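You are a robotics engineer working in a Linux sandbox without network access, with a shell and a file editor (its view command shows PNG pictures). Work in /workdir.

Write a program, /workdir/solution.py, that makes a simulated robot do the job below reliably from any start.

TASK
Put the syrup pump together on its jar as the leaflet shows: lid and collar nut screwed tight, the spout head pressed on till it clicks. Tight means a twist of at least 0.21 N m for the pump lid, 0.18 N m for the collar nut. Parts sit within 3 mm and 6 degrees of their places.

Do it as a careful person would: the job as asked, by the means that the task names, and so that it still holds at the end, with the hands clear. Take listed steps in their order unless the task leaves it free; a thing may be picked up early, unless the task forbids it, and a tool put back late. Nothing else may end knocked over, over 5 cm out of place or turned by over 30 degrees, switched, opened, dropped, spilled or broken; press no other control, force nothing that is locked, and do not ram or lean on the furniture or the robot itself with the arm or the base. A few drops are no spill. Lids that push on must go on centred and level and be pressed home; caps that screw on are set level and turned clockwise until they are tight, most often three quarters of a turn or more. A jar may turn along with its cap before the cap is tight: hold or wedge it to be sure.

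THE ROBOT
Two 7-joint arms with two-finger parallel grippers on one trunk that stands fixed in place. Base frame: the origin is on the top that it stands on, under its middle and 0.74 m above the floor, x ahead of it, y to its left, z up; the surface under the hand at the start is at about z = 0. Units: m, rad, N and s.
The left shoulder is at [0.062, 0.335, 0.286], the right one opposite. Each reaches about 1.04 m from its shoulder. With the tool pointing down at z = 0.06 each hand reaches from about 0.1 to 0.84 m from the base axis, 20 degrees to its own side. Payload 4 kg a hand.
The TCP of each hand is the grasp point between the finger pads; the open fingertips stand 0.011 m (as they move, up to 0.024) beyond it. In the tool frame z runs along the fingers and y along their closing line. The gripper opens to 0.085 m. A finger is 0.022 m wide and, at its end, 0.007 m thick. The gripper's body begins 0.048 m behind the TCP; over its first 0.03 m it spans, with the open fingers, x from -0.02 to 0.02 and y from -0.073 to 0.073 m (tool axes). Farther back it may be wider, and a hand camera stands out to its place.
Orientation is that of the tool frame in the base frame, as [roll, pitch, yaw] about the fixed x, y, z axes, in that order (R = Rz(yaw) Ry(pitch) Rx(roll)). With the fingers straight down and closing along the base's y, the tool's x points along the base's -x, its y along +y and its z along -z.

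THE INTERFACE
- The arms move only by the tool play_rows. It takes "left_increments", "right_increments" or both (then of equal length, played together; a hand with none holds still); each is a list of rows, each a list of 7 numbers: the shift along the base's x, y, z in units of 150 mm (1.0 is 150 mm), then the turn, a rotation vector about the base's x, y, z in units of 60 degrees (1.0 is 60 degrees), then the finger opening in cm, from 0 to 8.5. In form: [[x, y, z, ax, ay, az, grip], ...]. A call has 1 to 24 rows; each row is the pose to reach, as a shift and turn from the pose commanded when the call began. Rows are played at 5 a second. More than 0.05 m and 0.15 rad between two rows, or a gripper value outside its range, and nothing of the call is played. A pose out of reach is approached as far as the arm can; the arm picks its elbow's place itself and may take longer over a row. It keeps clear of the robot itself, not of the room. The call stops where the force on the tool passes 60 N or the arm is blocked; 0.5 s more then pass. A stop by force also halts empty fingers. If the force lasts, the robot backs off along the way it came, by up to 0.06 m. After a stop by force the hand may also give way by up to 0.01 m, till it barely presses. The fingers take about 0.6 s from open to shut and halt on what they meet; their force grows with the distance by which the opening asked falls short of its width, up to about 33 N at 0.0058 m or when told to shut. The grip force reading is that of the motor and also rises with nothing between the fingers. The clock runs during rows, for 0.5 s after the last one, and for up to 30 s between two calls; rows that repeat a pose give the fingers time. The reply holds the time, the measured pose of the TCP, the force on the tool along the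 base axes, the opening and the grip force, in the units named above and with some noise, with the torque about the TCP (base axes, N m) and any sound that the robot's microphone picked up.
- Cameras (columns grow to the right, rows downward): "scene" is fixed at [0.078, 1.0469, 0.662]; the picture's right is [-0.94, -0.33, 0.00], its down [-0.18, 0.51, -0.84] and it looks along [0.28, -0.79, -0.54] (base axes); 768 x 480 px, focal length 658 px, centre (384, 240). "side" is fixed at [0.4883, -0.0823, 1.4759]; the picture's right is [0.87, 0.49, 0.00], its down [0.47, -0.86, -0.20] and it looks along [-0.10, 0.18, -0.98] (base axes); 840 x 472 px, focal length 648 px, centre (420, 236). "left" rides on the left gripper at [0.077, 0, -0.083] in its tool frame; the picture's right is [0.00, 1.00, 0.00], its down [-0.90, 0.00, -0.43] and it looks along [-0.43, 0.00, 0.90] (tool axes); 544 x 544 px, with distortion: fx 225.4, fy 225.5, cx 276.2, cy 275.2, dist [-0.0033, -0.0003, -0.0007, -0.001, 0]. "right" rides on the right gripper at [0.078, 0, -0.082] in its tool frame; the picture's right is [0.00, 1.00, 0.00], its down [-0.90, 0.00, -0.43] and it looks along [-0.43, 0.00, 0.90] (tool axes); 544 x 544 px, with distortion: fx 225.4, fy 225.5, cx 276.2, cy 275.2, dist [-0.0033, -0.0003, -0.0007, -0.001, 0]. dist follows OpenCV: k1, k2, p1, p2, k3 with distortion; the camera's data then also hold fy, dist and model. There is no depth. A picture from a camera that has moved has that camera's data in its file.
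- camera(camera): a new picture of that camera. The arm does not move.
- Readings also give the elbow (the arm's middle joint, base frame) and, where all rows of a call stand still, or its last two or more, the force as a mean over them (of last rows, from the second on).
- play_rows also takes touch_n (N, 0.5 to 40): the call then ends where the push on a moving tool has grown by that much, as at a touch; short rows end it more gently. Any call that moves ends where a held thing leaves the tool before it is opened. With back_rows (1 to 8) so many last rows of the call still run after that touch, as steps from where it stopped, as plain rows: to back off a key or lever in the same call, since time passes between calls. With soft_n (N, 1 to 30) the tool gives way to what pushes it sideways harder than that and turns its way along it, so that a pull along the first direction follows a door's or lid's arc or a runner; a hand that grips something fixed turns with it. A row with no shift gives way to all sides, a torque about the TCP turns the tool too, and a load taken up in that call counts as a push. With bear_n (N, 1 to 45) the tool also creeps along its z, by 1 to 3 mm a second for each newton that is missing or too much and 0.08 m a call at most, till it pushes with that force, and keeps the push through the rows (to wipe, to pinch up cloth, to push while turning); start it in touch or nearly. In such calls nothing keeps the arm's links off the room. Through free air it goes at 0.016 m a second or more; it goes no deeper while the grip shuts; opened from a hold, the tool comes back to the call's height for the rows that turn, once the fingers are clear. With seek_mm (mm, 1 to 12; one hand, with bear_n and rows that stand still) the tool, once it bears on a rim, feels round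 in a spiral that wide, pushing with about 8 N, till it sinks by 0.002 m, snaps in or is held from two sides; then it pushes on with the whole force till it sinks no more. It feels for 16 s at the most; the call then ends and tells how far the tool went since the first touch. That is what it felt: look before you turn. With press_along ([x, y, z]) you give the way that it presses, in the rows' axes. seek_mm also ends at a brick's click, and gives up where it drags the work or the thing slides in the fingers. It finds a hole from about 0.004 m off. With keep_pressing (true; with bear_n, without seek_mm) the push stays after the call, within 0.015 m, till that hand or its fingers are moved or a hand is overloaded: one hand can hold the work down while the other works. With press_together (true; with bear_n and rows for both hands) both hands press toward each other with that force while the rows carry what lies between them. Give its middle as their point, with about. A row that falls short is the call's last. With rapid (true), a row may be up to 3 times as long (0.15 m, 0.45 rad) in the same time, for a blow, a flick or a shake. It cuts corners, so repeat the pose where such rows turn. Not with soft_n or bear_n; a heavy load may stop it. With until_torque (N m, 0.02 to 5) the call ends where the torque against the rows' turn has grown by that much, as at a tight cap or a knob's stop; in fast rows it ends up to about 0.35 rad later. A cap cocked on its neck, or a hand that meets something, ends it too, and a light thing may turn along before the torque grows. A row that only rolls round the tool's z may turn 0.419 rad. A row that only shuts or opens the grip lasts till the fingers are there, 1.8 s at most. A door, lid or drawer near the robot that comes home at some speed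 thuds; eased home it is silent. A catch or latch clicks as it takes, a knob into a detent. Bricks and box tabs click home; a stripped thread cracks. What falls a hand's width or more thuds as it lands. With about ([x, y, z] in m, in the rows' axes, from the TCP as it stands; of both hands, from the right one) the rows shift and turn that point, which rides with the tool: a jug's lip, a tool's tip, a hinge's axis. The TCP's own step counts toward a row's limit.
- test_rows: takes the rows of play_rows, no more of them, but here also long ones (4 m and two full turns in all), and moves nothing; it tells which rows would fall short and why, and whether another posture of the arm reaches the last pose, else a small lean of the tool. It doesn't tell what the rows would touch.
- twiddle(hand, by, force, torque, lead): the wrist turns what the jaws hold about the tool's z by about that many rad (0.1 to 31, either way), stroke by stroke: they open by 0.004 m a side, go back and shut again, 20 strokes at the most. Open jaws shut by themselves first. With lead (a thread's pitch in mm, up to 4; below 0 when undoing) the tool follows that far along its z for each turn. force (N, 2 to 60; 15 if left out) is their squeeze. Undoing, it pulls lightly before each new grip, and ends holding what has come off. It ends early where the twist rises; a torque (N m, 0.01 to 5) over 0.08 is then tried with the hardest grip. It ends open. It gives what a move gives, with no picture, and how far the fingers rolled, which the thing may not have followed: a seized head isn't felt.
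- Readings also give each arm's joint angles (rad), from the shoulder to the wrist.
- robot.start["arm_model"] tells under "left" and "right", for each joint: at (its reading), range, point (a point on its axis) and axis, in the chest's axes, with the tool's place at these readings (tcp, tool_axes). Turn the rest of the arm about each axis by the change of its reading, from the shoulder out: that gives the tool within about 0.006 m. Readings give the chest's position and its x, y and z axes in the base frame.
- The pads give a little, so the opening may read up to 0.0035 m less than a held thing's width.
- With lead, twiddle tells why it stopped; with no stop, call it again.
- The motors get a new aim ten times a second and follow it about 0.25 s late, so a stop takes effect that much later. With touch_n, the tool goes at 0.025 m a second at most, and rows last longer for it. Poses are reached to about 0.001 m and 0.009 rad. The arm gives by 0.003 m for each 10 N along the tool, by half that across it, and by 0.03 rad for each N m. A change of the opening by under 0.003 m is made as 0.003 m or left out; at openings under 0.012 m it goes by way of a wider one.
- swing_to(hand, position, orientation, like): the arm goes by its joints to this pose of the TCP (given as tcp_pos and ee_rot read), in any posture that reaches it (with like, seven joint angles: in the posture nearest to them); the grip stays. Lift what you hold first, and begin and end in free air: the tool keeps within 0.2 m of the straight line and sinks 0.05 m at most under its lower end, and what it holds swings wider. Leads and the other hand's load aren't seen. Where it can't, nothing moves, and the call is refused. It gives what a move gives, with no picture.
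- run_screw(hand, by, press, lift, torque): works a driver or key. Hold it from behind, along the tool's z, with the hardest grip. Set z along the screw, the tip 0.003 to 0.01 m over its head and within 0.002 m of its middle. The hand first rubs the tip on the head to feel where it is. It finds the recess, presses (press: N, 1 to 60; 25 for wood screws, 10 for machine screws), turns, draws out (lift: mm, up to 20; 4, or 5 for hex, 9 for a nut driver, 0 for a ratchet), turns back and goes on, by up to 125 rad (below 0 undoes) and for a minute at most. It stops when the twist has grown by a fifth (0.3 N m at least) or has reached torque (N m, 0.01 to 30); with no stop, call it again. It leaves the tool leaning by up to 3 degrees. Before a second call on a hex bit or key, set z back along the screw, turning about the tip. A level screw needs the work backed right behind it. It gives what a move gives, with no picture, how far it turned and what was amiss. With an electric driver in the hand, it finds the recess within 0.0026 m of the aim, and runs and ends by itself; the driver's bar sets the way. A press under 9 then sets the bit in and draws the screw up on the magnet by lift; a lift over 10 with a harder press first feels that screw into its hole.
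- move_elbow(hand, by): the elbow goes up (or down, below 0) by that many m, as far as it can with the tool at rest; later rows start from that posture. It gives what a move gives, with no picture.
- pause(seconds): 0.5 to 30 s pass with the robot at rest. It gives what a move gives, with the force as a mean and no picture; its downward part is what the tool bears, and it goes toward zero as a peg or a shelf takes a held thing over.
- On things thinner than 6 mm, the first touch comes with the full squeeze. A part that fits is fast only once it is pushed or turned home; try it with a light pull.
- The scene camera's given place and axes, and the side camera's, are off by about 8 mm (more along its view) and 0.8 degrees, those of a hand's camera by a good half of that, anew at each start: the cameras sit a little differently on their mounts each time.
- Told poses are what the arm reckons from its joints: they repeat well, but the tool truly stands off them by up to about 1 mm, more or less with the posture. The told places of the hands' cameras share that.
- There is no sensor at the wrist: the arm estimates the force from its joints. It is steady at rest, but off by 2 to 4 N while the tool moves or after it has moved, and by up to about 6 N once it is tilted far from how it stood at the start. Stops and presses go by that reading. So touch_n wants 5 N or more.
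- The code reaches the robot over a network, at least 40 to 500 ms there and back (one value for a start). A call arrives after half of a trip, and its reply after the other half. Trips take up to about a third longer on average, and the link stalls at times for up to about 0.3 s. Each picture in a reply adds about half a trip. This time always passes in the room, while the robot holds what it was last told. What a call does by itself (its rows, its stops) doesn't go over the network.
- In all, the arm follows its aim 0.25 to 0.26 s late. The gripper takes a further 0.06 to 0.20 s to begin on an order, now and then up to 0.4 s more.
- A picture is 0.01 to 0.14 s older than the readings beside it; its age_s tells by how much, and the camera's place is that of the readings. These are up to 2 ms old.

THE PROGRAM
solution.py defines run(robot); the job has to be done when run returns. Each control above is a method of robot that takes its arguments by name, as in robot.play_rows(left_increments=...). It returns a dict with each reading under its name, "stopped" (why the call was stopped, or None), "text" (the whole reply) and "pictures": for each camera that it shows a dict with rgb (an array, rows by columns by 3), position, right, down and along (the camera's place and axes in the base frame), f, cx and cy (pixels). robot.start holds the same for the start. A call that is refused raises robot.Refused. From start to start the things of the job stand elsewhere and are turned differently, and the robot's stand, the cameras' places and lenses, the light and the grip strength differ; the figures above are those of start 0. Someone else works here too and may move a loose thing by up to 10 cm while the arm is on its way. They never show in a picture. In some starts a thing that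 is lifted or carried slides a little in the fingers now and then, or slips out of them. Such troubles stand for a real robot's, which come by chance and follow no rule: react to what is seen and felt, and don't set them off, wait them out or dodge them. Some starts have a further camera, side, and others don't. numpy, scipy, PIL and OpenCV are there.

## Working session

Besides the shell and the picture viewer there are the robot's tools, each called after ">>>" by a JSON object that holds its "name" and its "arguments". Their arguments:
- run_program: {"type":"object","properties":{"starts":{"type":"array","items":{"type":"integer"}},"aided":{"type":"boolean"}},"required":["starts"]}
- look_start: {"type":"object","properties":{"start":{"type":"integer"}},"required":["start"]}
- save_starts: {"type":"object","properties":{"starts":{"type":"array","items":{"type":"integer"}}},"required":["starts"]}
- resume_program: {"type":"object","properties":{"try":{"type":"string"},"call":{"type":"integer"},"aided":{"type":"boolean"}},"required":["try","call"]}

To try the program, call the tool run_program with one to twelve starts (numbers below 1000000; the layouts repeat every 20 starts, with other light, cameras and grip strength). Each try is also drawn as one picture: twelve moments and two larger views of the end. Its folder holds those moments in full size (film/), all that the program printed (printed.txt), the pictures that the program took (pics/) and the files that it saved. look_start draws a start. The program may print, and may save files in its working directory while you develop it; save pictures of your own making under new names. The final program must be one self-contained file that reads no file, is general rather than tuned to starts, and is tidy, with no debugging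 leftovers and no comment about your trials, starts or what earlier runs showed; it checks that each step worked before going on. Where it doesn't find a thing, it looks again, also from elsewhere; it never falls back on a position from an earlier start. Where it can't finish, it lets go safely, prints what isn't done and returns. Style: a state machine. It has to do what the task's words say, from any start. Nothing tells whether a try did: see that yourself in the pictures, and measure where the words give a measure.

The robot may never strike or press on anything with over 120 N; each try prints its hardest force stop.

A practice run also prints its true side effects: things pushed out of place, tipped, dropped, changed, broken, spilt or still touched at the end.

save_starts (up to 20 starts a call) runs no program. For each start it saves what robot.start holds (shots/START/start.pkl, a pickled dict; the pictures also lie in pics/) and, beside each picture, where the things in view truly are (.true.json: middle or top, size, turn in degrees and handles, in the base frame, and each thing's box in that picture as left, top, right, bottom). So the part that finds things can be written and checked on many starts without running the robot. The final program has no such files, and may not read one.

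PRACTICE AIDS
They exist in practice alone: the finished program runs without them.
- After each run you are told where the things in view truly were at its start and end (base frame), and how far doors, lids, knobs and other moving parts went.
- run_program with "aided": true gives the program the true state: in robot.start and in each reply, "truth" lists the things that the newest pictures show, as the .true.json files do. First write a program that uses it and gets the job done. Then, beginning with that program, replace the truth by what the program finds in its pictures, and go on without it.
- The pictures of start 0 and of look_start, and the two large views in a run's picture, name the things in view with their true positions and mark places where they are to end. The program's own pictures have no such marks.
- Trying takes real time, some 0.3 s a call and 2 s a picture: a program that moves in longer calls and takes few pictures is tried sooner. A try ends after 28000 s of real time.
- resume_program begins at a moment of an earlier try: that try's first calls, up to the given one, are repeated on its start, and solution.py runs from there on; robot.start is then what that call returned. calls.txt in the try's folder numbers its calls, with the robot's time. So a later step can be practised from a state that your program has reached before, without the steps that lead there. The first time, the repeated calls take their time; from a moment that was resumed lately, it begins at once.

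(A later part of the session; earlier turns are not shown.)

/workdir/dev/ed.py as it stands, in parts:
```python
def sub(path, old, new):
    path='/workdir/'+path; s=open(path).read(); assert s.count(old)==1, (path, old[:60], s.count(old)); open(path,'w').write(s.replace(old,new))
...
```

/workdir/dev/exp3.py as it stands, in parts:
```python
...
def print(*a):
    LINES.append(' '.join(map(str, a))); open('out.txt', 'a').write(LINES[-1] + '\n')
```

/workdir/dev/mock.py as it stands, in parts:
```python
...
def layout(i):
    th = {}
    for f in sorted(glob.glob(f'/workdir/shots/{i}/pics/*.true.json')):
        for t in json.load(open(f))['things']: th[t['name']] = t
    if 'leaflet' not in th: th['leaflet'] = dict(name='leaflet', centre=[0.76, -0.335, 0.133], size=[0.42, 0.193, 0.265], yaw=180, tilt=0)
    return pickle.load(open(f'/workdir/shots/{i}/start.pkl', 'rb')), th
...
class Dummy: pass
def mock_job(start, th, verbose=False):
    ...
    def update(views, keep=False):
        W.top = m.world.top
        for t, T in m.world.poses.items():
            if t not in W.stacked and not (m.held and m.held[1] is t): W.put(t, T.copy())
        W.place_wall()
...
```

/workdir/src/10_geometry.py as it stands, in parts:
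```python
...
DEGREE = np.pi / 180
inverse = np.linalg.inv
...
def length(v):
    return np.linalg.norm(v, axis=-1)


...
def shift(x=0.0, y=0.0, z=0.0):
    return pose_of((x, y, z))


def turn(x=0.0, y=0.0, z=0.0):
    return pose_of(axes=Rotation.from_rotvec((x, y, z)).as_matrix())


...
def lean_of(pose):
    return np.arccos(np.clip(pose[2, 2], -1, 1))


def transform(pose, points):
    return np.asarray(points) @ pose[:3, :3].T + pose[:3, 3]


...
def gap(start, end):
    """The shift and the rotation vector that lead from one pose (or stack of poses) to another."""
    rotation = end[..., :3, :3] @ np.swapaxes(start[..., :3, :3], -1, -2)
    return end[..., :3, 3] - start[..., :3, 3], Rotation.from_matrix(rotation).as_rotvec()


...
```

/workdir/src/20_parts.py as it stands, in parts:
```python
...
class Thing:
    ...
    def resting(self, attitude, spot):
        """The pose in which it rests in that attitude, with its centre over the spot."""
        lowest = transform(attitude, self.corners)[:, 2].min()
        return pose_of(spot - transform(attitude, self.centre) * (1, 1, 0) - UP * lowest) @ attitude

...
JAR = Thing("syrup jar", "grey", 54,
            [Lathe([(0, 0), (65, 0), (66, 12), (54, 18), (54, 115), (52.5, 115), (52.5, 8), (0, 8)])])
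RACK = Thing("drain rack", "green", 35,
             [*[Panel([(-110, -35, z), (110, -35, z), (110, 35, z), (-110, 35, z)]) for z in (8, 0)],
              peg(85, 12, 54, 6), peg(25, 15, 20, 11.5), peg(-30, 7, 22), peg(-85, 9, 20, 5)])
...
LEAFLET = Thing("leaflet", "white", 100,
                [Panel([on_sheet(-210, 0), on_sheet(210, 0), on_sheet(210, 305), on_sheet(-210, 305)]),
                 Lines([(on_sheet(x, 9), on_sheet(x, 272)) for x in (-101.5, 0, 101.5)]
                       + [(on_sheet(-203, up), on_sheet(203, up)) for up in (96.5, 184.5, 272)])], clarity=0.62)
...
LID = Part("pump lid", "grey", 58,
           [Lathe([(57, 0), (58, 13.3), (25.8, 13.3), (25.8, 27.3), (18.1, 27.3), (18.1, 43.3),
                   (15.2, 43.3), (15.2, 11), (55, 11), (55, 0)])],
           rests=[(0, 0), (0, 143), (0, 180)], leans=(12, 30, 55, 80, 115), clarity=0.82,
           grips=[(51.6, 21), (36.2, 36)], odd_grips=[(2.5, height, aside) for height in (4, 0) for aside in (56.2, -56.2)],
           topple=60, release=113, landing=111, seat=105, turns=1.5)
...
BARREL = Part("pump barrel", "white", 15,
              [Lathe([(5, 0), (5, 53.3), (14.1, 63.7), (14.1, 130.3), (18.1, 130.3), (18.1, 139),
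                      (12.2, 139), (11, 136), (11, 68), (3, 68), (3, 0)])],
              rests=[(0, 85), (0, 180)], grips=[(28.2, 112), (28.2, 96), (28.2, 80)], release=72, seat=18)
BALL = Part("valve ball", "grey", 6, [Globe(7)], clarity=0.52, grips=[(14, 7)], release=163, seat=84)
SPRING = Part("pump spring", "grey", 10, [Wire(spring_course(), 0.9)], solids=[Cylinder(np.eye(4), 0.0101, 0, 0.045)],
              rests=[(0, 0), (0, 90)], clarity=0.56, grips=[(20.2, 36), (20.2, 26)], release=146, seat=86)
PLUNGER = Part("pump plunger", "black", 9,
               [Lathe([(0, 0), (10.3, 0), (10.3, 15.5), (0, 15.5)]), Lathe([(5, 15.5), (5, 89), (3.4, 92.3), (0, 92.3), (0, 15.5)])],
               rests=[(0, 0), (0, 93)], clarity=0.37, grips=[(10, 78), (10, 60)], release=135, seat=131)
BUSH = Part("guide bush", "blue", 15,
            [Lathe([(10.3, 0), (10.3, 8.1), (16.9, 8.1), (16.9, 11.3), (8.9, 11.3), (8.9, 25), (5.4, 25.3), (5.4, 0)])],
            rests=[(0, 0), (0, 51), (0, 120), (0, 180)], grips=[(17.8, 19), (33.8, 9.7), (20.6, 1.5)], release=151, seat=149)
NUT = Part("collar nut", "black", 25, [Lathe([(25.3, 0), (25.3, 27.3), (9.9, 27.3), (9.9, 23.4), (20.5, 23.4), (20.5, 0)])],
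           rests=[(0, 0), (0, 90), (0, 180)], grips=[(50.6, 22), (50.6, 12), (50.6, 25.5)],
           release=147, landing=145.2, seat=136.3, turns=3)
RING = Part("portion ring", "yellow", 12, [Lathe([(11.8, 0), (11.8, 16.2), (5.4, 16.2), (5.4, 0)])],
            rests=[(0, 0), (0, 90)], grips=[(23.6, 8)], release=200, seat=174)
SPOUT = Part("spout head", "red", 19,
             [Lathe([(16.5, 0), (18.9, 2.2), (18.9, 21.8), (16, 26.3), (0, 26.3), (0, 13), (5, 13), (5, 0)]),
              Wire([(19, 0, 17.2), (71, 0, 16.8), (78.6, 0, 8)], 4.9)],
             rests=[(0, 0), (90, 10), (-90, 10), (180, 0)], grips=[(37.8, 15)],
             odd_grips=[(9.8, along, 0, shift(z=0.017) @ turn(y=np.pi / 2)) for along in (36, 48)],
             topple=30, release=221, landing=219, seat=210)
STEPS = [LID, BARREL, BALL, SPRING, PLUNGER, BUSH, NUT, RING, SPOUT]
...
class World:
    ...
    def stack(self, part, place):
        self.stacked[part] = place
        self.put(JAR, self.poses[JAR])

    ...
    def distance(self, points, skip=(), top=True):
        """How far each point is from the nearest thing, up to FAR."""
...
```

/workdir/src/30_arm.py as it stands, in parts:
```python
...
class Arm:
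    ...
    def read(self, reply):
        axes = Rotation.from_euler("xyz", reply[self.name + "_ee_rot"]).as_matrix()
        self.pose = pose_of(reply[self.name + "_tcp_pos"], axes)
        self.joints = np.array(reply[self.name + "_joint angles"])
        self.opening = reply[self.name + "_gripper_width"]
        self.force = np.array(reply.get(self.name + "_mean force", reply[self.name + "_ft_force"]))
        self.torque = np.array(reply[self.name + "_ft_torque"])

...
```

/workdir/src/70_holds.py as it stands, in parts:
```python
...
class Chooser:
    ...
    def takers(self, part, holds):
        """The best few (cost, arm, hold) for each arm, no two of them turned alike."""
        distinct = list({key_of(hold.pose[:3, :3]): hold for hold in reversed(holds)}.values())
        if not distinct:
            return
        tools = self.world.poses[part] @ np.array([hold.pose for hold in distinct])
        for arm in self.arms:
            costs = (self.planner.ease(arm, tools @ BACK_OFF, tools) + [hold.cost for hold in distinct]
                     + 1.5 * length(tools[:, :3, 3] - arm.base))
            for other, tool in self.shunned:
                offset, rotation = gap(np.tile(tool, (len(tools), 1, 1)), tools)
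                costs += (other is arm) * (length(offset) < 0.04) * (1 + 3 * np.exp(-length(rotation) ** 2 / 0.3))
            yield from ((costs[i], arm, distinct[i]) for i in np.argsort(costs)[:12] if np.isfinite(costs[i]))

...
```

```bash
cd /workdir && cat dev/wrap.py dev/common.py dev/mock.py dev/t_mock.py dev/t_flip.py dev/ed.py dev/vis.py dev/t_survey.py
```

```text
# ---- development wrapper
import builtins, traceback
np.set_printoptions(precision=1, suppress=True, linewidth=200)
STATES = 'survey search read_label choose approach grip lift set_down align insert press release screw check check_bore recover finish'.split()
MAX_SETBACKS = 4
def dev_job(robot):
    out = open('out.txt', 'w'); G = globals(); real_print = builtins.print
    def note(*a): real_print(*a, file=out, flush=True)
    def both(*a):
        note(*a)
        if not str(a[0]).startswith('   #'): real_print(*a)
    G['print'] = both; G['note'] = note
    spy = Spy(robot); job = Job(spy); job.spy = spy
    def truth(name):
        for t in spy.log[-1]['reply'].get('truth', []):
            if t['name'] == name: return truth_pose(t)
    def err(thing, T):
        U = truth(thing.name)
        if U is None or T is None: return 'no truth'
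        a = np.arccos(np.clip(abs(T[:3, 2] @ U[:3, 2]) if thing is BARREL else T[:3, 2] @ U[:3, 2], -1, 1)) if thing.round or thing is SPRING else length(gap(T, U)[1])
        c = UP * 0.0695 if thing is BARREL else thing.centre
        return f'err {(transform(T, c) - transform(U, c)) * 1000} {a / DEGREE * (thing is not BALL):.1f}deg'
    job.err = err; job.truth = truth
    E = job.eyes
    def patch(obj, name, after):
        f = obj[name] if isinstance(obj, dict) else getattr(obj, name)
        def g(*a, **k):
            r = f(*a, **k); after(r, *a, **k); return r
        obj.__setitem__(name, g) if isinstance(obj, dict) else setattr(obj, name, g)
    patch(E, 'refind', lambda r, th, *a, **k: spy.tag.startswith(('survey', 'search')) or note(f'      refind {th.name} {r[0]:.2f} {err(th, r[1])}'))
    patch(E, 'find_on_pump', lambda r, p, h, v: note(f'      on pump {p.name} {r[0]:.2f} off {(r[1][:3, 3] - UP * h) * 1000} lean {lean_of(r[1]) / DEGREE:.1f} yaw {yaw_of(r[1]) / DEGREE:.1f} {err(p, job.world.poses[JAR] @ r[1])}'))
    patch(G, 'fit_held', lambda r, p, v, i: note(f'      held {p.name} change {(transform(r, p.centre) - transform(i, p.centre)) * 1000} {length(gap(r, i)[1]) / DEGREE:.1f}deg {err(p, v.tool @ r)}'))
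    patch(E, 'is_there', lambda r, th, *a: r or note(f'      NOT THERE {th.name}'))
    patch(G, 'bore_contrast', lambda r, *a: note(f'      bore {r:.2f}'))
    def after_label(r, v, j):
        U = truth(JAR.name); note(f'      label {r if r is None else round(r / DEGREE + 90)} true {U is not None and round(yaw_of(U) / DEGREE)}')
    patch(G, 'label_bearing', after_label)
    def after_update(r, *a, **k):
        T = {}
        for e in spy.log[-60:]:
            if e['tag'] == spy.tag: T.update({t['name']: t for t in e['reply'].get('truth', [])})
        spy.log.append(dict(n=spy.n, call='note', tag=spy.tag, args={}, reply=dict(truth=list(T.values()))))
        note('      top', (job.world.top.ravel() * 100).round(), 'walls', job.world.walls)
        for th in THINGS: note('      ', th.name, job.world.poses[th][:3, 3] * 1000 if th in job.world.poses else 'MISSING', err(th, job.world.poses.get(th)))
    patch(E, 'update', after_update)
    def after_shoot(r, arm):
        spy.log[-1]['world'] = dict(poses={t.name: T for t, T in job.world.poses.items()}, stacked={t.name: T for t, T in job.world.stacked.items()}, inside=job.inside, top=job.world.top)
    patch(E, 'shoot', after_shoot)
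    patch(job, 'twist', lambda r, *a: note(f'      twist {a[0]:.2f} -> {r} total {job.turned[job.plan.part]:.2f}', spy.st(job.plan.arm)))
    patch(job, 'lower', lambda r, *a: note('      lower', spy.st(job.plan.arm), f'foot {1000 * job.foot_height():.1f}', err(job.plan.part, job.plan.arm.pose @ job.inside)))
    def wrapped(name, f):
        def g():
            if spy.last['clock'] > 1200: raise RuntimeError('dev time limit')
            spy.tag = f'{name} {job.part.name}'; t0 = time.process_time(); note(f'#{spy.n} t={spy.last["clock"]:.0f} {spy.tag}')
            r = f(); p = job.plan
            if name == 'choose' and p: note(f'      plan {p.arm.name} {p.part.name} cost {p.cost:.2f} tilt {180 - lean_of(p.hold.pose) / DEGREE:.0f} to lean {-1 if p.target is None else lean_of(p.target) / DEGREE:.0f} w {p.hold.width:.4f} final {p.final} cpu {time.process_time() - t0:.1f}')
            if name in ('grip', 'press'): note('      ', spy.st(p.arm))
            return r
        g.__name__ = name; return g
    for name in STATES: setattr(job, name, wrapped(name, getattr(job, name)))
    return job
def run(robot):
    job = dev_job(robot)
    try: job.run()
    except Exception: print(traceback.format_exc()[-1500:])
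    finally: job.spy.save()


import pickle, time
PARTS = {p.name: p for p in THINGS}
def truth_pose(t):
    part = PARTS.get(t['name']); yaw = t['yaw'] * DEGREE; tilt = t['tilt'] * DEGREE
    R = turn(z=yaw) @ turn(x=tilt) if t['name'] != 'valve ball' else np.eye(4)
    off = shift(z=-t['size'][2] / 2)
    if part is SPOUT: off = off @ shift(x=-0.032)
    return shift(*t['centre']) @ R @ off
STD = ('clock','_tcp_pos','_ee_rot','_ft_force','_ft_torque','_gripper_width','_grip_force','_joint angles','_elbow','chest','joints allow','mean force','stops so far','taken')
class Spy:
    """Wraps the robot: logs every call."""
    def __init__(s, robot, strip=False):
        s.robot = robot; s.Refused = robot.Refused; s.start = robot.start; s.log = []; s.n = 0; s.tag = ''; s.last = robot.start
        s.truth = {t['name']: t for t in robot.start.get('truth', [])}
        s.log.append(dict(n=0, call='start', tag='', args={}, reply=robot.start))
    def __getattr__(s, name):
        f = getattr(s.robot, name)
        def g(**kw):
            s.n += 1
            try: r = f(**kw)
            except s.Refused as e:
                print('   #%d refused %s %s' % (s.n, name, e)); raise
            if 'clock' in r: s.last = r
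            if name == 'camera': s.truth.update({t['name']: t for t in r.get('truth', [])})
            s.log.append(dict(n=s.n, call=name, tag=s.tag, args=kw, reply=r))
            ex = [l for l in r['text'].split('\n') if not any(k in l.split(':')[0] for k in STD)]
            if ex: print('   #%d %s: %s' % (s.n, name, ' | '.join(ex)))
            return r
        return g
    def st(s, arm):
        l = s.last; h = arm.name
        return f"#{s.n} t={l['clock']} p={l[h+'_tcp_pos']} yaw={l[h+'_ee_rot'][2]} q7={l[h+'_joint angles'][6]} F={l[h+'_ft_force']} T={l[h+'_ft_torque']} w={l[h+'_gripper_width']} g={l[h+'_grip_force']}"
    def save(s): pickle.dump(s.log, open('log.pkl', 'wb'))
"""Kinematic stand-in for the robot and its eyes (no physics) to test planning and the state machine offline."""
import pickle, json, glob
def layout(i):
    th = {}
    for f in sorted(glob.glob(f'/workdir/shots/{i}/pics/*.true.json')):
        for t in json.load(open(f))['things']: th[t['name']] = t
    if 'leaflet' not in th: th['leaflet'] = dict(name='leaflet', centre=[0.76, -0.335, 0.133], size=[0.42, 0.193, 0.265], yaw=180, tilt=0)
    return pickle.load(open(f'/workdir/shots/{i}/start.pkl', 'rb')), th
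def layout_of_run(run):
    L = pickle.load(open(f'/workdir/runs/{run}/log.pkl', 'rb')); th = {}
    for e in L:
        if e['tag'] == '' or e['tag'].startswith('survey'): th.update({t['name']: t for t in e['reply'].get('truth', [])})
        else: break
    return L[0]['reply'], th
class Mock:
    class Refused(Exception): pass
    def __init__(s, start, th):
        s.start = start; s.arms = {n: Arm(n, s.start) for n in ('left', 'right')}
        s.world = World(list(s.arms.values()))
        for n, t in th.items():
            if n not in PARTS: continue
            T = truth_pose(t)
            if n == 'pump barrel' and T[2, 2] < 0: T = T @ shift(z=0.139) @ turn(x=np.pi)
            if abs(T[2, 2]) > 0.999 and T[2, 3] < 0.003: T[2, 3] = 0
            s.world.poses[PARTS[n]] = T
        s.world.top = np.array([(-0.15, -0.55), (0.8, 0.6)])
        L = s.world.poses[LEAFLET]; back = L[:3, 1]
        if abs(back[0]) > abs(back[1]): s.world.top[1, 0] = max(0.72, transform(L, LEAFLET.corners)[:, 0].max() + 0.03)
        else: s.world.top = np.array([(-0.15, min(-0.45, transform(L, LEAFLET.corners)[:, 1].min() - 0.03)), (1.05, 0.45)])
        s.world.place_wall()
        s.q = {n: a.joints for n, a in s.arms.items()}; s.T = {n: a.pose for n, a in s.arms.items()}; s.w = {n: 0.085 for n in s.arms}
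        s.clock = 0; s.swings = 0; s.elbows = 0; s.held = None; s.turned = Counter(); s.worst = (1, ''); s.worst_arm = (1, ''); s.tag = ''; s.calls = 0; s.carry = []; s.loaded_swings = 0
    def reply(s, text='', stopped=None):
        s.calls += 1
        r = dict(stopped=stopped, text=text or 'clock: 0', clock=round(s.clock, 1), pictures={})
        for n in s.arms:
            r.update({n + '_tcp_pos': s.T[n][:3, 3].round(4).tolist(), n + '_ee_rot': Rotation.from_matrix(s.T[n][:3, :3]).as_euler('xyz').round(4).tolist(), n + '_joint angles': s.q[n].round(3).tolist(),
                      n + '_gripper_width': s.w[n], n + '_ft_force': [0, 0, 0], n + '_ft_torque': [0, 0, 0], n + '_grip_force': 0})
        return r
    def watch(s, n):
        a = s.arms[n]; o = [m for m in s.arms if m != n][0]; sp = hand_spheres(s.w[n]); skip = [s.held[1]] if s.held else []
        d = (s.world.distance(transform(s.T[n], sp[:, :3]), skip) - sp[:, 3]).min()
        s.worst = min(s.worst, (round(float(d), 4), s.tag))
        c, r = a.outline(s.q[n][None]); d = min((s.world.distance(c[0, 2:-7]) - r[2:-7]).min(), spaces_between(c[:, 2:], r[2:], *s.arms[o].outline(s.q[o][None])).min())
        s.worst_arm = min(s.worst_arm, (round(float(d), 4), s.tag))
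    def fingers(s, n, w):
        W = s.world
        if w == 0 and not s.held:
            part = s.job.plan.part; s.held = (n, part, inverse(s.T[n]) @ W.poses[part]); s.w[n] = s.job.plan.hold.width - 0.002
            if not (part in W.stacked and s.job.plan.target is None): W.stacked.pop(part, None)
        elif w > 0:
            if s.held and s.held[0] == n:
                part = s.held[1]; T = W.poses[part]; J = W.poses[JAR]
                if length(T[:2, 3] - J[:2, 3]) < 0.004:
                    z = part.seat if part is SPOUT else part.landing - (part.landing - part.seat) * min(1, s.turned[part] / (part.thread + 1e-9))
                    W.stack(part, shift(z=z) @ turn(z=yaw_of(T) - yaw_of(J)))
                else:
                    rests = part.rests
                    rest = rests[0] if part is LID and T[2, 2] > 0.3 else max(rests, key=lambda r: r[2, 2] * T[2, 2] + np.sqrt(abs((1 - r[2, 2] ** 2) * (1 - T[2, 2] ** 2))) if part is not SPOUT else r[2, :3] @ T[2, :3])
                    if abs(rest[2, 2] - T[2, 2]) > 0.02: W.poses[part] = part.resting(turn(z=yaw_of(T @ inverse(rest))) @ rest, transform(T, part.centre) * (1, 1, 0))
                s.held = None
            s.w[n] = w
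    def play_rows(s, **kw):
        text = ''; stopped = None
        for n, a in s.arms.items():
            rows = kw.get(n + '_increments')
            if rows is None: continue
            T0 = s.T[n]; m = len(rows); assert 1 <= m <= 24
            for r in np.array(rows):
                T = moved(T0, r[:3] * 0.15, r[3:6] * np.pi / 3); d, w = gap(s.T[n], T)
                roll = length(d) < 0.002 and length(np.cross(w, T[:3, 2])) < 0.01
                if length(d) > 0.05 or length(w) > (0.419 if roll else 0.15): raise s.Refused(f'row too long {length(d)} {length(w)}')
                q, ok = a.solve(s.q[n][None], T[None], 6)
                if a.slack(q)[0] < -0.2 or length(gap(a.forward(q)[0][0], T)[0]) > 0.002 or (q[0] < a.low).any() or (q[0] > a.high).any(): text = 'out of reach'; break
                if s.held and s.held[0] == n:
                    part = s.held[1]; P = T @ s.held[2]
                    if 'until_torque' in kw:
                        s.turned[part] += -w[2]
                        if s.turned[part] > part.thread: s.turned[part] += w[2]; stopped = 'the torque grew by the amount asked'; break
                    elif 'touch_n' in kw:
                        on = length(P[:2, 3] - s.world.poses[JAR][:2, 3]) < 0.004
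                        low = P[2, 3] - part.landing if on else transform(P, part.corners)[:, 2].min()
                        if low < -0.0005:
                            T = shift(z=-low) @ T; stopped = 'touch'; P = T @ s.held[2]
                    if part not in s.world.stacked: s.world.poses[part] = P
                if s.held and s.held[0] == n and s.tag.startswith(('align', 'set_down')): s.carry.append(transform(T @ s.held[2], s.held[1].corners)[:, 2].min())
                s.q[n], s.T[n] = q[0], T; s.fingers(n, r[6] / 100); s.watch(n)
                if stopped: break
            if kw.get('bear_n', 0) > 30: text = 'heard: snap'
        s.clock += 0.2 * m + 0.8
        return s.reply(text, stopped)
    def swing_to(s, hand, position, orientation, like):
        s.clock += 3 + 3 * np.abs(s.q[hand] - like).max(); s.q[hand] = np.array(like); s.swings += 1; s.loaded_swings += bool(s.held)
        s.T[hand] = pose_of(position, Rotation.from_euler('xyz', orientation).as_matrix()); return s.reply()
    def move_elbow(s, hand, by):
        q, g = s.arms[hand].postures(s.T[hand][None]); s.q[hand] = min(q[g], key=lambda v: np.abs(v - s.q[hand])[4:].max()); s.clock += 3; s.elbows += 1; return s.reply()
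    def camera(s, camera): r = s.reply(); r['pictures'] = {camera: s.start['pictures'][camera]}; return r
    def pause(s, **kw): return s.reply()
class Dummy: pass
def mock_job(start, th, verbose=False):
    m = Mock(start, th); job = Job(m); m.job = job; E = job.eyes; W = job.world
    E.mounts = dict(E.told)
    def look(arm):
        job.rig.picture(arm); v = Dummy(); v.free = None; v.block = lambda *a: None; v.tool = arm.pose; v.eye = transform(arm.pose, E.told[arm][:3, 3]); return v
    E.look = look; E.shoot = look; E.develop = lambda arm, shots: shots
    E.refind = lambda thing, views, *a, **k: (1.0, m.world.poses[thing].copy())
    def update(views, keep=False):
        W.top = m.world.top
        for t, T in m.world.poses.items():
            if t not in W.stacked and not (m.held and m.held[1] is t): W.put(t, T.copy())
        W.place_wall()
    E.update = update; E.is_there = lambda *a: True
    E.find_on_pump = lambda part, height, views: (1.0, inverse(W.poses[JAR]) @ m.world.poses[part]) if part in m.world.stacked else (0, np.eye(4))
    G = globals(); G['fit_held'] = lambda part, view, inside: m.held[2]
    G['label_bearing'] = lambda views, jar: yaw_of(m.world.poses[JAR]) - np.pi / 2 if len(views) > 1 else None
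    G['bore_contrast'] = lambda view, jar: 0 if SPRING in m.world.stacked else 1.5 * (BALL in m.world.stacked)
    m.trace = []
    def wrapped(name, f):
        def g():
            m.tag = f'{name} {job.part.name}'; t0 = time.process_time()
            try: return f()
            finally:
                p = job.plan; m.trace.append((name, time.process_time() - t0))
                if verbose: print(f'{m.clock:6.0f} cpu {time.process_time() - t0:4.1f} {m.tag:28}', f'{p.arm.name} {p.part.name} cost {p.cost:.2f} tilt {180 - lean_of(p.hold.pose) / DEGREE:.0f} to lean {-1 if p.target is None else lean_of(p.target) / DEGREE:.0f} w {p.hold.width:.4f} final {p.final}' if p and name == 'choose' else '')
        g.__name__ = name; return g
    for name in Job.STATES: setattr(job, name, wrapped(name, getattr(job, name)))
    return m, job
Job.STATES = 'survey search read_label choose approach grip lift set_down align insert press release screw check check_bore recover finish'.split()
exec(open('/workdir/dev/vis.py').read()); exec(open('/workdir/dev/mock.py').read())
v='-v' in sys.argv
for a in [a for a in sys.argv[1:] if a!='-v']:
    m,job=mock_job(*(layout(int(a)) if a.isdigit() else layout_of_run(a)),verbose=v); t0=time.time()
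    job.run(); c=Counter(n for n,_ in m.trace)
    print(a,f'clock {m.clock:.0f} calls {m.calls} cpu {time.time()-t0:.0f} slowest {max(m.trace,key=lambda x:x[1])} swings {m.swings} elbows {m.elbows} set_down {c["set_down"]} recover {c["recover"]}',m.worst,m.worst_arm,f'carry rows {len(m.carry)} mean {np.mean(m.carry):.3f} max {max(m.carry):.2f} lsw {m.loaded_swings}',flush=True)
exec(open('/workdir/dev/vis.py').read()); exec(open('/workdir/dev/mock.py').read())
CASES = [(LID, 1), (LID, 2), (LID, 4), (LID, 5), (LID, 7), (SPOUT, 1), (SPOUT, 2), (SPOUT, 3), (NUT, 1), (NUT, 2), (BUSH, 1), (BUSH, 2), (BUSH, 3), (RING, 1), (SPRING, 1), (PLUNGER, 1), (BARREL, 1)]
v = '-v' in sys.argv
for a in [int(a) for a in sys.argv[1:] if a.isdigit()]:
    for k, (part, r) in enumerate(CASES):
        m, job = mock_job(*layout(a), verbose=False); W = m.world; rng = np.random.default_rng(a * 100 + k)
        while True:
            spot = np.r_[rng.uniform((0.2, -0.35), (0.65, 0.45)), 0]
            T = part.resting(turn(z=rng.uniform(0, 6.3)) @ (part.rests + part.leans)[r], spot)
            if W.distance(transform(T, part.cloud), [part], top=False).min() > 0.01: break
        W.poses[part] = T
        for p in STEPS[:STEPS.index(part)]:
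            W.stack(p, shift(z=p.seat)); job.done.append(p); job.driven.add(p)
        job.eyes.update([]); job.world.stacked = dict(W.stacked); job.label_read = True
        steps = []; t0 = time.time(); state = job.choose
        try:
            for _ in range(26):
                state = state()
                if state.__name__ == 'approach':
                    p = job.plan; steps.append(f"{p.part.name.split()[-1]} w{1000*p.hold.width:.0f} tilt {180 - lean_of(p.hold.pose) / DEGREE:.0f}->{lean_of(p.target) / DEGREE:.0f} c{p.cost:.1f}" + ' FINAL' * p.final)
                    if p.final: break
        except Setback as e: steps.append('SETBACK ' + str(e))
        print(a, part.name, round(lean_of(T) / DEGREE), spot[:2], f'cpu {time.time() - t0:.0f}', ' | '.join(steps), m.worst, flush=True)
def sub(path, old, new):
    path='/workdir/'+path; s=open(path).read(); assert s.count(old)==1, (path, old[:60], s.count(old)); open(path,'w').write(s.replace(old,new))
def block(path, start, end, new):
    path='/workdir/'+path; s=open(path).read(); a=s.index(start); b=s.index(end,a) if end else len(s); open(path,'w').write(s[:a]+new+s[b:])
"""Offline helpers: exec the sources, load logged pictures, draw overlays."""
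import glob, pickle, sys, os, time
for _f in sorted(glob.glob('/workdir/src/*.py')): exec(compile(open(_f).read(), _f, 'exec'))
exec(open('/workdir/dev/common.py').read())
sys.path.insert(0, '/workdir/dev')
from show import pics, sheet, label
np.set_printoptions(precision=2, suppress=True, linewidth=170)
RUNS = sorted(os.path.basename(d) for d in glob.glob('/workdir/runs/009_*') + glob.glob('/workdir/runs/010_*'))
def tool_of(p):
    l, c = p['last'], p['cam']
    return pose_of(l[c + '_tcp_pos'], Rotation.from_euler('xyz', l[c + '_ee_rot']).as_matrix())
def crop(view, centre, half, size=400, marks=(), text=''):
    k = size / (2 * half); c = np.array(centre, float)
    M = np.array([[k, 0, size / 2 - k * c[0]], [0, k, size / 2 - k * c[1]]])
    im = cv2.warpAffine(view.rgb, M, (size, size), flags=cv2.INTER_CUBIC)
    for px, col in marks:
        for q in px: cv2.circle(im, tuple(np.rint((np.clip(k * (q - c) + size / 2, -999, 9999)) * 16).astype(int).tolist()), 14, col, -1, cv2.LINE_AA, 4)
    return label(im, text)
def overlay(view, shapes, pose, size=400, text='', pad=1.25, screens=()):
    P, px, n = view.edges(shapes, pose, screens)
    h = view.project(transform(pose, np.vstack([x for s in shapes for x in s.hulls]))); lo, hi = np.clip(h.min(0), 0, 544), np.clip(h.max(0), 0, 544)
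    return crop(view, (lo + hi) / 2, max(8, pad * (hi - lo).max() / 2), size, [(px, (0, 255, 255))], text)
MOUNT = pickle.load(open('/workdir/dev/mount.pkl', 'rb')); _TOLD = {}
def load(run):
    P = pics(run); st = pickle.load(open(f'/workdir/runs/{run}/log.pkl', 'rb'))[0]['reply']
    for c in ('left', 'right'):
        _TOLD[run, c] = inverse(tool_of(dict(last=st, cam=c))) @ camera_pose(st['pictures'][c])
        if (run, c) not in MOUNT:
            MOUNT[run, c] = find_mount([st['pictures'][c]] + [p['pic'] for p in P if p['cam'] == c and p['last'][c + '_gripper_width'] > 0.084][:4], _TOLD[run, c])[0]
            pickle.dump(MOUNT, open('/workdir/dev/mount.pkl', 'wb'))
    for i, p in enumerate(P):
        p['run'], p['i'] = run, i; p['tool'] = camera_pose(p['pic']) @ inverse(_TOLD[run, p['cam']]); p['w'] = p['last'][p['cam'] + '_gripper_width']
        p['T'] = {t['name']: t for t in p['truth'] or []}
    return P
def view_of(p):
    v = View(p['pic'], p['tool'] @ MOUNT[p['run'], p['cam']]); v.tool = p['tool']; v.rgb = p['pic']['rgb']
    v.block(v.free, [transform(p['tool'], h) for h in gripper_hulls(p['w'])]); return v
def true_pose(p, name):
    T = truth_pose(p['T'][name])
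    if name == 'pump barrel' and T[2, 2] < 0: T = T @ shift(z=0.139) @ turn(x=np.pi)
    return T
_WOOD = {}
def full_view(p, P):
    v = view_of(p); k = p['run'], p['cam']
    if k not in _WOOD: _WOOD[k] = wood_shade([view_of(q) for q in P if q['cam'] == p['cam'] and (q['tag'].startswith('survey') or q['tag'] == '')])
    v.wood = _WOOD[k]; return v
def error(thing, T, U):
    d = (transform(T, thing.centre) - transform(U, thing.centre)) * 1000
    a = np.arccos(np.clip(T[:3, 2] @ U[:3, 2], -1, 1)) / DEGREE if thing.round or thing is SPRING else length(gap(T, U)[1]) / DEGREE
    return np.r_[d, a]

class FakeRig:
    def __init__(s, run):
        st = pickle.load(open(f'/workdir/runs/{run}/log.pkl', 'rb'))[0]['reply']
        s.robot = type('R', (), dict(start=st))(); s.arms = [Arm(n, st) for n in ('left', 'right')]
    def picture(s, arm): return s.p['pic']
    def other(s, arm): return s.arms[arm is s.arms[0]]
def eyes_for(run):
    P = load(run); rig = FakeRig(run); world = World(rig.arms); eyes = Eyes(rig, world)
    for a in rig.arms: eyes.mounts[a] = MOUNT[run, a.name]
    def shot(p):
        for a in rig.arms: a.read(p['last'])
        rig.p = p; arm = rig.arms[p['cam'] == 'right']; return arm, eyes.shoot(arm)
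    def look(p):
        arm, sh = shot(p); v = eyes.develop(arm, [sh])[0]; v.rgb = p['pic']['rgb']; return v
    for a in rig.arms: eyes.develop(a, [shot(p)[1] for p in P if p['cam'] == a.name and (p['tag'].startswith('survey') or p['tag'] == '')][:4])
    return P, eyes, look

def set_world(W, p):
    w = p['world']; W.poses = {PARTS[n]: T.copy() for n, T in w['poses'].items()}; W.stacked = {PARTS[n]: T for n, T in w['stacked'].items()}; W.top = w['top']
    if LEAFLET in W.poses and W.top is not None: W.place_wall()
def groups(P, prefix):
    out = []
    for p in P:
        if p['tag'].startswith(prefix):
            if out and out[-1][-1]['i'] == p['i'] - 1: out[-1].append(p)
            else: out.append([p])
    return out
exec(open('/workdir/dev/vis.py').read())
for run in RUNS[3:][int(sys.argv[1])::2]:
    P,eyes,look=eyes_for(run); S=[p for p in P if p['tag'].startswith('survey')]; V=[look(p) for p in S]; TT={}
    for p in S: TT.update(p['T'])
    t0=time.time(); eyes.update(V); W=eyes.world; out=[]
    for th in THINGS:
        if th not in W.poses: out.append(th.name+' MISSING'); continue
        T=W.poses[th]; sc=likeness(th,T,nearest(V,transform(T,th.centre),())[:5],W.others(th))[0]
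        e=error(th,T,true_pose(dict(T=TT),th.name)) if th.name in TT else np.zeros(4)
        out.append(f"{th.name.split()[-1][:4]} {sc:.2f}"+(f" BAD{e.round(1)}" if length(e[:3])>3 or e[3]>5 else ''))
    print(run[4:],round(time.time()-t0),W.top.ravel(),' '.join(out))
```

```bash
cd /workdir && export OMP_NUM_THREADS=1 && cat > /tmp/e.py <<'EOF'
exec(open('/workdir/dev/ed.py').read())
sub('src/70_holds.py', '''            for other, tool in self.shunned:
                offset, rotation = gap(np.tile(tool, (len(tools), 1, 1)), tools)
                costs += (other is arm) * (length(offset) < 0.04) * (1 + 3 * np.exp(-length(rotation) ** 2 / 0.3))
''', '''            failures = np.zeros(len(tools))
            for tool in [tool for other, tool in self.shunned if other is arm]:
                offset, rotation = gap(np.tile(tool, (len(tools), 1, 1)), tools)
                failures += (length(offset) < 0.04) * (0.25 + 0.75 * np.exp(-length(rotation) ** 2 / 0.3))
            costs += np.where(failures < 1.4, 4 * failures, np.inf)
''')
EOF
python3 /tmp/e.py; (python3 dev/t_flip.py 5 > /tmp/f5.txt 2>&1 &) ; python3 dev/t_flip.py 3 2>&1 | cut -c1-260; sleep 20; cut -c1-260 /tmp/f5.txt
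```

```text
3 pump lid 143 [0.31 0.25] cpu 5 lid w36 tilt 90->30 c4.8 | lid w52 tilt 15->0 c2.0 FINAL (0.0004, 'grip pump lid')
3 pump lid 180 [ 0.38 -0.19] cpu 5 lid w2 tilt 120->45 c9.2 | lid w52 tilt 15->0 c2.0 FINAL (0.0028, 'grip pump lid')
3 pump lid 30 [ 0.34 -0.24] cpu 1 lid w52 tilt 30->0 c2.7 FINAL (1, '')
3 pump lid 55 [0.32 0.3 ] cpu 0 lid w52 tilt 15->0 c2.1 FINAL (1, '')
3 pump lid 115 [0.45 0.37] cpu 3 lid w52 tilt 45->0 c5.3 | lid w52 tilt 15->0 c2.0 FINAL (0.0037, 'grip pump lid')
3 spout head 90 [0.52 0.2 ] cpu 3 head w38 tilt 30->0 c5.4 | head w38 tilt 15->0 c1.6 FINAL (0.0028, 'grip spout head')
3 spout head 90 [0.59 0.43] cpu 9 head w38 tilt 75->15 c4.6 | head w38 tilt 15->0 c1.6 FINAL (0.0035, 'grip spout head')
3 spout head 180 [0.46 0.32] cpu 6 head w38 tilt 135->90 c3.8 | head w38 tilt 45->0 c5.1 | head w38 tilt 15->0 c1.5 FINAL (0.0008, 'set_down spout head')
3 collar nut 90 [0.51 0.09] cpu 0 nut w51 tilt 30->0 c4.0 FINAL (1, '')
3 collar nut 180 [ 0.31 -0.3 ] cpu 7 nut w51 tilt 150->90 c3.5 | nut w51 tilt 60->0 c6.3 | nut w51 tilt 0->0 c1.3 FINAL (0.0012, 'grip collar nut')
3 guide bush 51 [0.43 0.42] cpu 1 bush w18 tilt 45->0 c3.0 FINAL (1, '')
3 guide bush 120 [0.27 0.1 ] cpu 8 bush w34 tilt 60->15 c6.0 | bush w18 tilt 15->0 c1.6 FINAL (0.0014, 'grip guide bush')
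3 guide bush 180 [0.21 0.09] cpu 6 bush w34 tilt 135->66 c5.5 | bush w18 tilt 15->0 c2.8 FINAL (0.0008, 'set_down guide bush')
3 portion ring 90 [0.38 0.14] cpu 1 ring w24 tilt 75->0 c4.0 FINAL (1, '')
3 pump spring 90 [ 0.46 -0.25] cpu 0 spring w20 tilt 90->0 c5.7 FINAL (1, '')
3 pump plunger 93 [0.55 0.36] cpu 0 plunger w10 tilt 60->0 c4.2 FINAL (1, '')
3 pump barrel 180 [ 0.43 -0.26] cpu 3 barrel w28 tilt 135->85 c3.6 | barrel w28 tilt 90->0 c6.4 FINAL (0.0049, 'set_down pump barrel')
5 pump lid 143 [0.39 0.02] cpu 6 lid w2 tilt 120->45 c5.6 | lid w52 tilt 15->0 c3.1 FINAL (0.0012, 'grip pump lid')
5 pump lid 180 [0.53 0.02] cpu 5 lid w2 tilt 120->45 c9.4 | lid w52 tilt 15->0 c3.1 FINAL (0.0025, 'grip pump lid')
5 pump lid 30 [ 0.39 -0.14] cpu 1 lid w52 tilt 15->0 c2.1 FINAL (1, '')
5 pump lid 55 [ 0.39 -0.15] cpu 1 lid w52 tilt 30->0 c4.0 FINAL (1, '')
5 pump lid 115 [ 0.21 -0.33] cpu 3 lid w52 tilt 60->0 c7.9 | lid w52 tilt 15->0 c3.1 FINAL (0.0022, 'set_down pump lid')
5 spout head 90 [ 0.24 -0.09] cpu 18 head w38 tilt 30->0 c8.0 | head w38 tilt 30->0 c12.0 | head w38 tilt 75->15 c4.5 | head w38 tilt 0->0 c2.0 FINAL (0.0035, 'grip spout head')
5 spout head 90 [ 0.65 -0.18] cpu 7 head w10 tilt 73->15 c4.6 | head w38 tilt 0->0 c2.6 FINAL (0.0008, 'set_down spout head')
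5 spout head 180 [ 0.32 -0.16] cpu 12 head w38 tilt 135->90 c3.4 | head w10 tilt 75->15 c4.1 | head w38 tilt 0->0 c2.4 FINAL (0.0008, 'set_down spout head')
5 collar nut 90 [ 0.62 -0.01] cpu 1 nut w51 tilt 30->0 c3.7 FINAL (1, '')
5 collar nut 180 [ 0.25 -0.18] cpu 3 nut w51 tilt 150->90 c3.2 | nut w51 tilt 30->0 c4.3 FINAL (0.0013, 'grip collar nut')
5 guide bush 51 [ 0.39 -0.34] cpu 1 bush w18 tilt 30->0 c3.8 FINAL (1, '')
5 guide bush 120 [0.63 0.01] cpu 3 bush w34 tilt 105->51 c3.8 | bush w18 tilt 15->0 c3.6 FINAL (0.0017, 'set_down guide bush')
5 guide bush 180 [ 0.3  -0.19] cpu 5 bush w34 tilt 135->66 c5.4 | bush w18 tilt 15->0 c3.5 FINAL (0.0008, 'set_down guide bush')
5 portion ring 90 [ 0.37 -0.14] cpu 1 ring w24 tilt 60->0 c3.6 FINAL (1, '')
5 pump spring 90 [0.38 0.28] cpu 1 spring w20 tilt 75->0 c3.3 FINAL (1, '')
5 pump plunger 93 [ 0.5  -0.27] cpu 0 plunger w10 tilt 90->0 c5.6 FINAL (1, '')
5 pump barrel 180 [0.4  0.21] cpu 3 barrel w28 tilt 135->85 c3.6 | barrel w28 tilt 75->0 c4.6 FINAL (0.0049, 'set_down pump barrel')
```

```bash
cd /workdir && export OMP_NUM_THREADS=1 && cat dev/t_slips.py && python3 dev/t_slips.py 010 013 014 2>&1 | cut -c1-220; cat > dev/t_near.py <<'EOF'
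exec(open('/workdir/dev/vis.py').read()); exec(open('/workdir/dev/mock.py').read())
CASES = [(LID, 0), (SPOUT, 1), (SPOUT, 0), (NUT, 0), (NUT, 1), (BUSH, 1), (BUSH, 0), (RING, 1), (RING, 0), (SPRING, 1), (PLUNGER, 1), (BARREL, 0), (BALL, 0)]
for a in [int(a) for a in sys.argv[1:] if a.isdigit()]:
  for near in (JAR, RACK, LEAFLET):
    for k, (part, r) in enumerate(CASES):
        m, job = mock_job(*layout(a), verbose=False); W = m.world; rng = np.random.default_rng(a * 100 + k)
        for p in STEPS[:STEPS.index(part)]:
            W.stack(p, shift(z=p.seat)); job.done.append(p); job.driven.add(p)
        while True:
            spot = W.poses[near][:3, 3] * (1, 1, 0) + np.r_[rng.uniform(-0.25, 0.25, 2), 0]
            T = part.resting(turn(z=rng.uniform(0, 6.3)) @ (part.rests + part.leans)[r], spot)
            pts = transform(T, part.corners)
            d = W.distance(pts, [part], top=False).min()
            if near is LEAFLET and transform(inverse(W.poses[LEAFLET]), spot)[1] > -0.09: continue
            if 0.0 < d < 0.003 and W.distance(pts, [part, near], top=False).min() > 0.02: break
        W.poses[part] = T
        job.eyes.update([]); job.world.stacked = dict(W.stacked); job.label_read = True
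        steps = []; t0 = time.time(); state = job.choose
        try:
            for _ in range(26):
                state = state()
                if state.__name__ == 'approach':
                    p = job.plan; steps.append(f"w{1000*p.hold.width:.0f} t{180 - lean_of(p.hold.pose) / DEGREE:.0f}->{lean_of(p.target) / DEGREE:.0f} c{p.cost:.1f}" + ' F' * p.final)
                    if p.final: break
        except Setback as e: steps.append('SETBACK ' + str(e)[:12])
        if len(steps) > 2 or 'SETB' in steps[-1]: print(a, near.name, part.name, round(lean_of(T) / DEGREE), spot[:2], f'cpu {time.time() - t0:.0f}', ' | '.join(steps), flush=True)
EOF
(timeout 550 python3 dev/t_near.py 1 > /tmp/n1.txt 2>&1 &) ; timeout 500 python3 dev/t_near.py 2 2>&1 | cut -c1-200; cut -c1-200 /tmp/n1.txt
```

```text
import pickle, sys, glob, numpy as np
np.set_printoptions(precision=3, suppress=True, linewidth=200)
for d in sorted(sum((glob.glob(f'/workdir/runs/{a}*') for a in sys.argv[1:]), [])):
    try: L=pickle.load(open(d+'/log.pkl','rb'))
    except Exception: continue
    last=-9
    for i,e in enumerate(L):
        st=e['reply'].get('stopped') or ''
        if 'left the tool' in st and i>last+3:
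            last=i; hand='left' if 'left hand' in st else 'right'; name=e['tag'].partition(' ')[2]
            g=max(j for j in range(i) if L[j]['tag'].startswith('grip')); 
            def tr(rng):
                for j in rng:
                    for t in L[j]['reply'].get('truth',[]):
                        if t['name']==name: return t['centre'], t['tilt']
            rows=e['args'].get(hand+'_increments',[])
            prev=[x for x in L[:i] if hand+'_tcp_pos' in x['reply']][-1]['reply']
            print(d[-11:], e['tag'], st[:18], f"of {len(rows)} t since grip {e['reply']['clock']-L[g]['reply']['clock']:.1f}", 'grip at', np.array(L[g]['reply'][hand+'_tcp_pos']), 'from', np.array(prev[hand+'_tcp_pos']), 'stop', np.array(e['reply'][hand+'_tcp_pos']), 'ends', tr(range(min(len(L)-1,i+28),i,-1)))
010_start41 grip guide bush stopped in row 7 ( of 11 t since grip 2.0 grip at [ 0.116 -0.2    0.077] from [ 0.116 -0.2    0.077] stop [ 0.313 -0.065  0.209] ends None
010_start44 look pump lid stopped in row 1 ( of 2 t since grip 0.8 grip at [0.218 0.013 0.186] from [0.218 0.013 0.186] stop [0.212 0.01  0.182] ends ([0.409, 0.036, 0.028], 144)
010_start51 after collar nut stopped in row 7 ( of 24 t since grip 46.1 grip at [0.387 0.089 0.285] from [0.333 0.043 0.194] stop [0.441 0.148 0.195] ends ([0.336, 0.085, 0.155], 0)
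013_start63 align pump plunger stopped in row 9 ( of 11 t since grip 3.7 grip at [ 0.168 -0.013  0.099] from [ 0.168 -0.013  0.119] stop [ 0.324 -0.091  0.266] ends ([0.167, -0.241, 0.008], 94)
013_start63 align pump plunger stopped in row 7 ( of 24 t since grip 3.3 grip at [ 0.149 -0.204  0.031] from [ 0.15  -0.204  0.052] stop [ 0.189 -0.179  0.221] ends ([0.213, -0.253, 0.008], 94)
013_start70 align portion ring stopped in row 9 ( of 13 t since grip 3.7 grip at [ 0.269 -0.159  0.027] from [ 0.27  -0.159  0.047] stop [ 0.358 -0.048  0.255] ends ([0.362, -0.009, 0.012], 90)
013_start72 align pump lid stopped in row 1 ( of 17 t since grip 2.3 grip at [ 0.797 -0.138  0.036] from [ 0.797 -0.138  0.057] stop [ 0.798 -0.138  0.069] ends ([0.831, -0.129, 0.022], 0)
014_start73 align spout head stopped in row 6 ( of 6 t since grip 30.0 grip at [0.679 0.171 0.027] from [0.534 0.024 0.253] stop [0.534 0.204 0.281] ends ([1.007, 0.154, 0.013], 180)
014_start80 align pump lid stopped in row 24  of 24 t since grip 6.6 grip at [0.446 0.495 0.036] from [0.446 0.495 0.055] stop [0.732 0.33  0.327] ends ([0.751, 0.303, 0.062], 60)
014_start91 lift pump lid stopped in row 1 ( of 1 t since grip 1.4 grip at [0.365 0.279 0.036] from [0.365 0.279 0.036] stop [0.365 0.279 0.056] ends ([0.36, 0.277, 0.022], 0)
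2 syrup jar portion ring 90 [ 0.47 -0.07] cpu 0 SETBACK no hand can 
2 syrup jar pump plunger 93 [0.39 0.05] cpu 0 SETBACK no hand can 
2 syrup jar valve ball 0 [ 0.43 -0.05] cpu 0 SETBACK no hand can 
2 drain rack spout head 90 [ 0.07 -0.12] cpu 16 w38 t30->0 c6.9 | w38 t30->0 c10.9 | w38 t75->15 c6.6 | w38 t15->0 c1.5 F
2 leaflet collar nut 90 [ 0.61 -0.24] cpu 7 w51 t90->90 c2.6 | w51 t60->0 c3.6 | w51 t0->0 c1.1 F
2 leaflet portion ring 90 [ 0.83 -0.22] cpu 0 SETBACK no hand can 
2 leaflet pump plunger 93 [ 0.96 -0.22] cpu 0 SETBACK no hand can 
1 syrup jar portion ring 90 [0.41 0.05] cpu 0 SETBACK no hand can 
1 syrup jar pump spring 90 [0.39 0.2 ] cpu 0 SETBACK no hand can 
1 syrup jar pump plunger 93 [0.49 0.11] cpu 0 SETBACK no hand can 
1 syrup jar valve ball 0 [0.38 0.2 ] cpu 0 SETBACK no hand can 
1 drain rack pump plunger 93 [ 0.37 -0.24] cpu 0 SETBACK no hand can 
1 leaflet portion ring 90 [ 0.78 -0.24] cpu 0 SETBACK no hand can 
1 leaflet valve ball 0 [ 0.79 -0.25] cpu 0 SETBACK no hand can 
```

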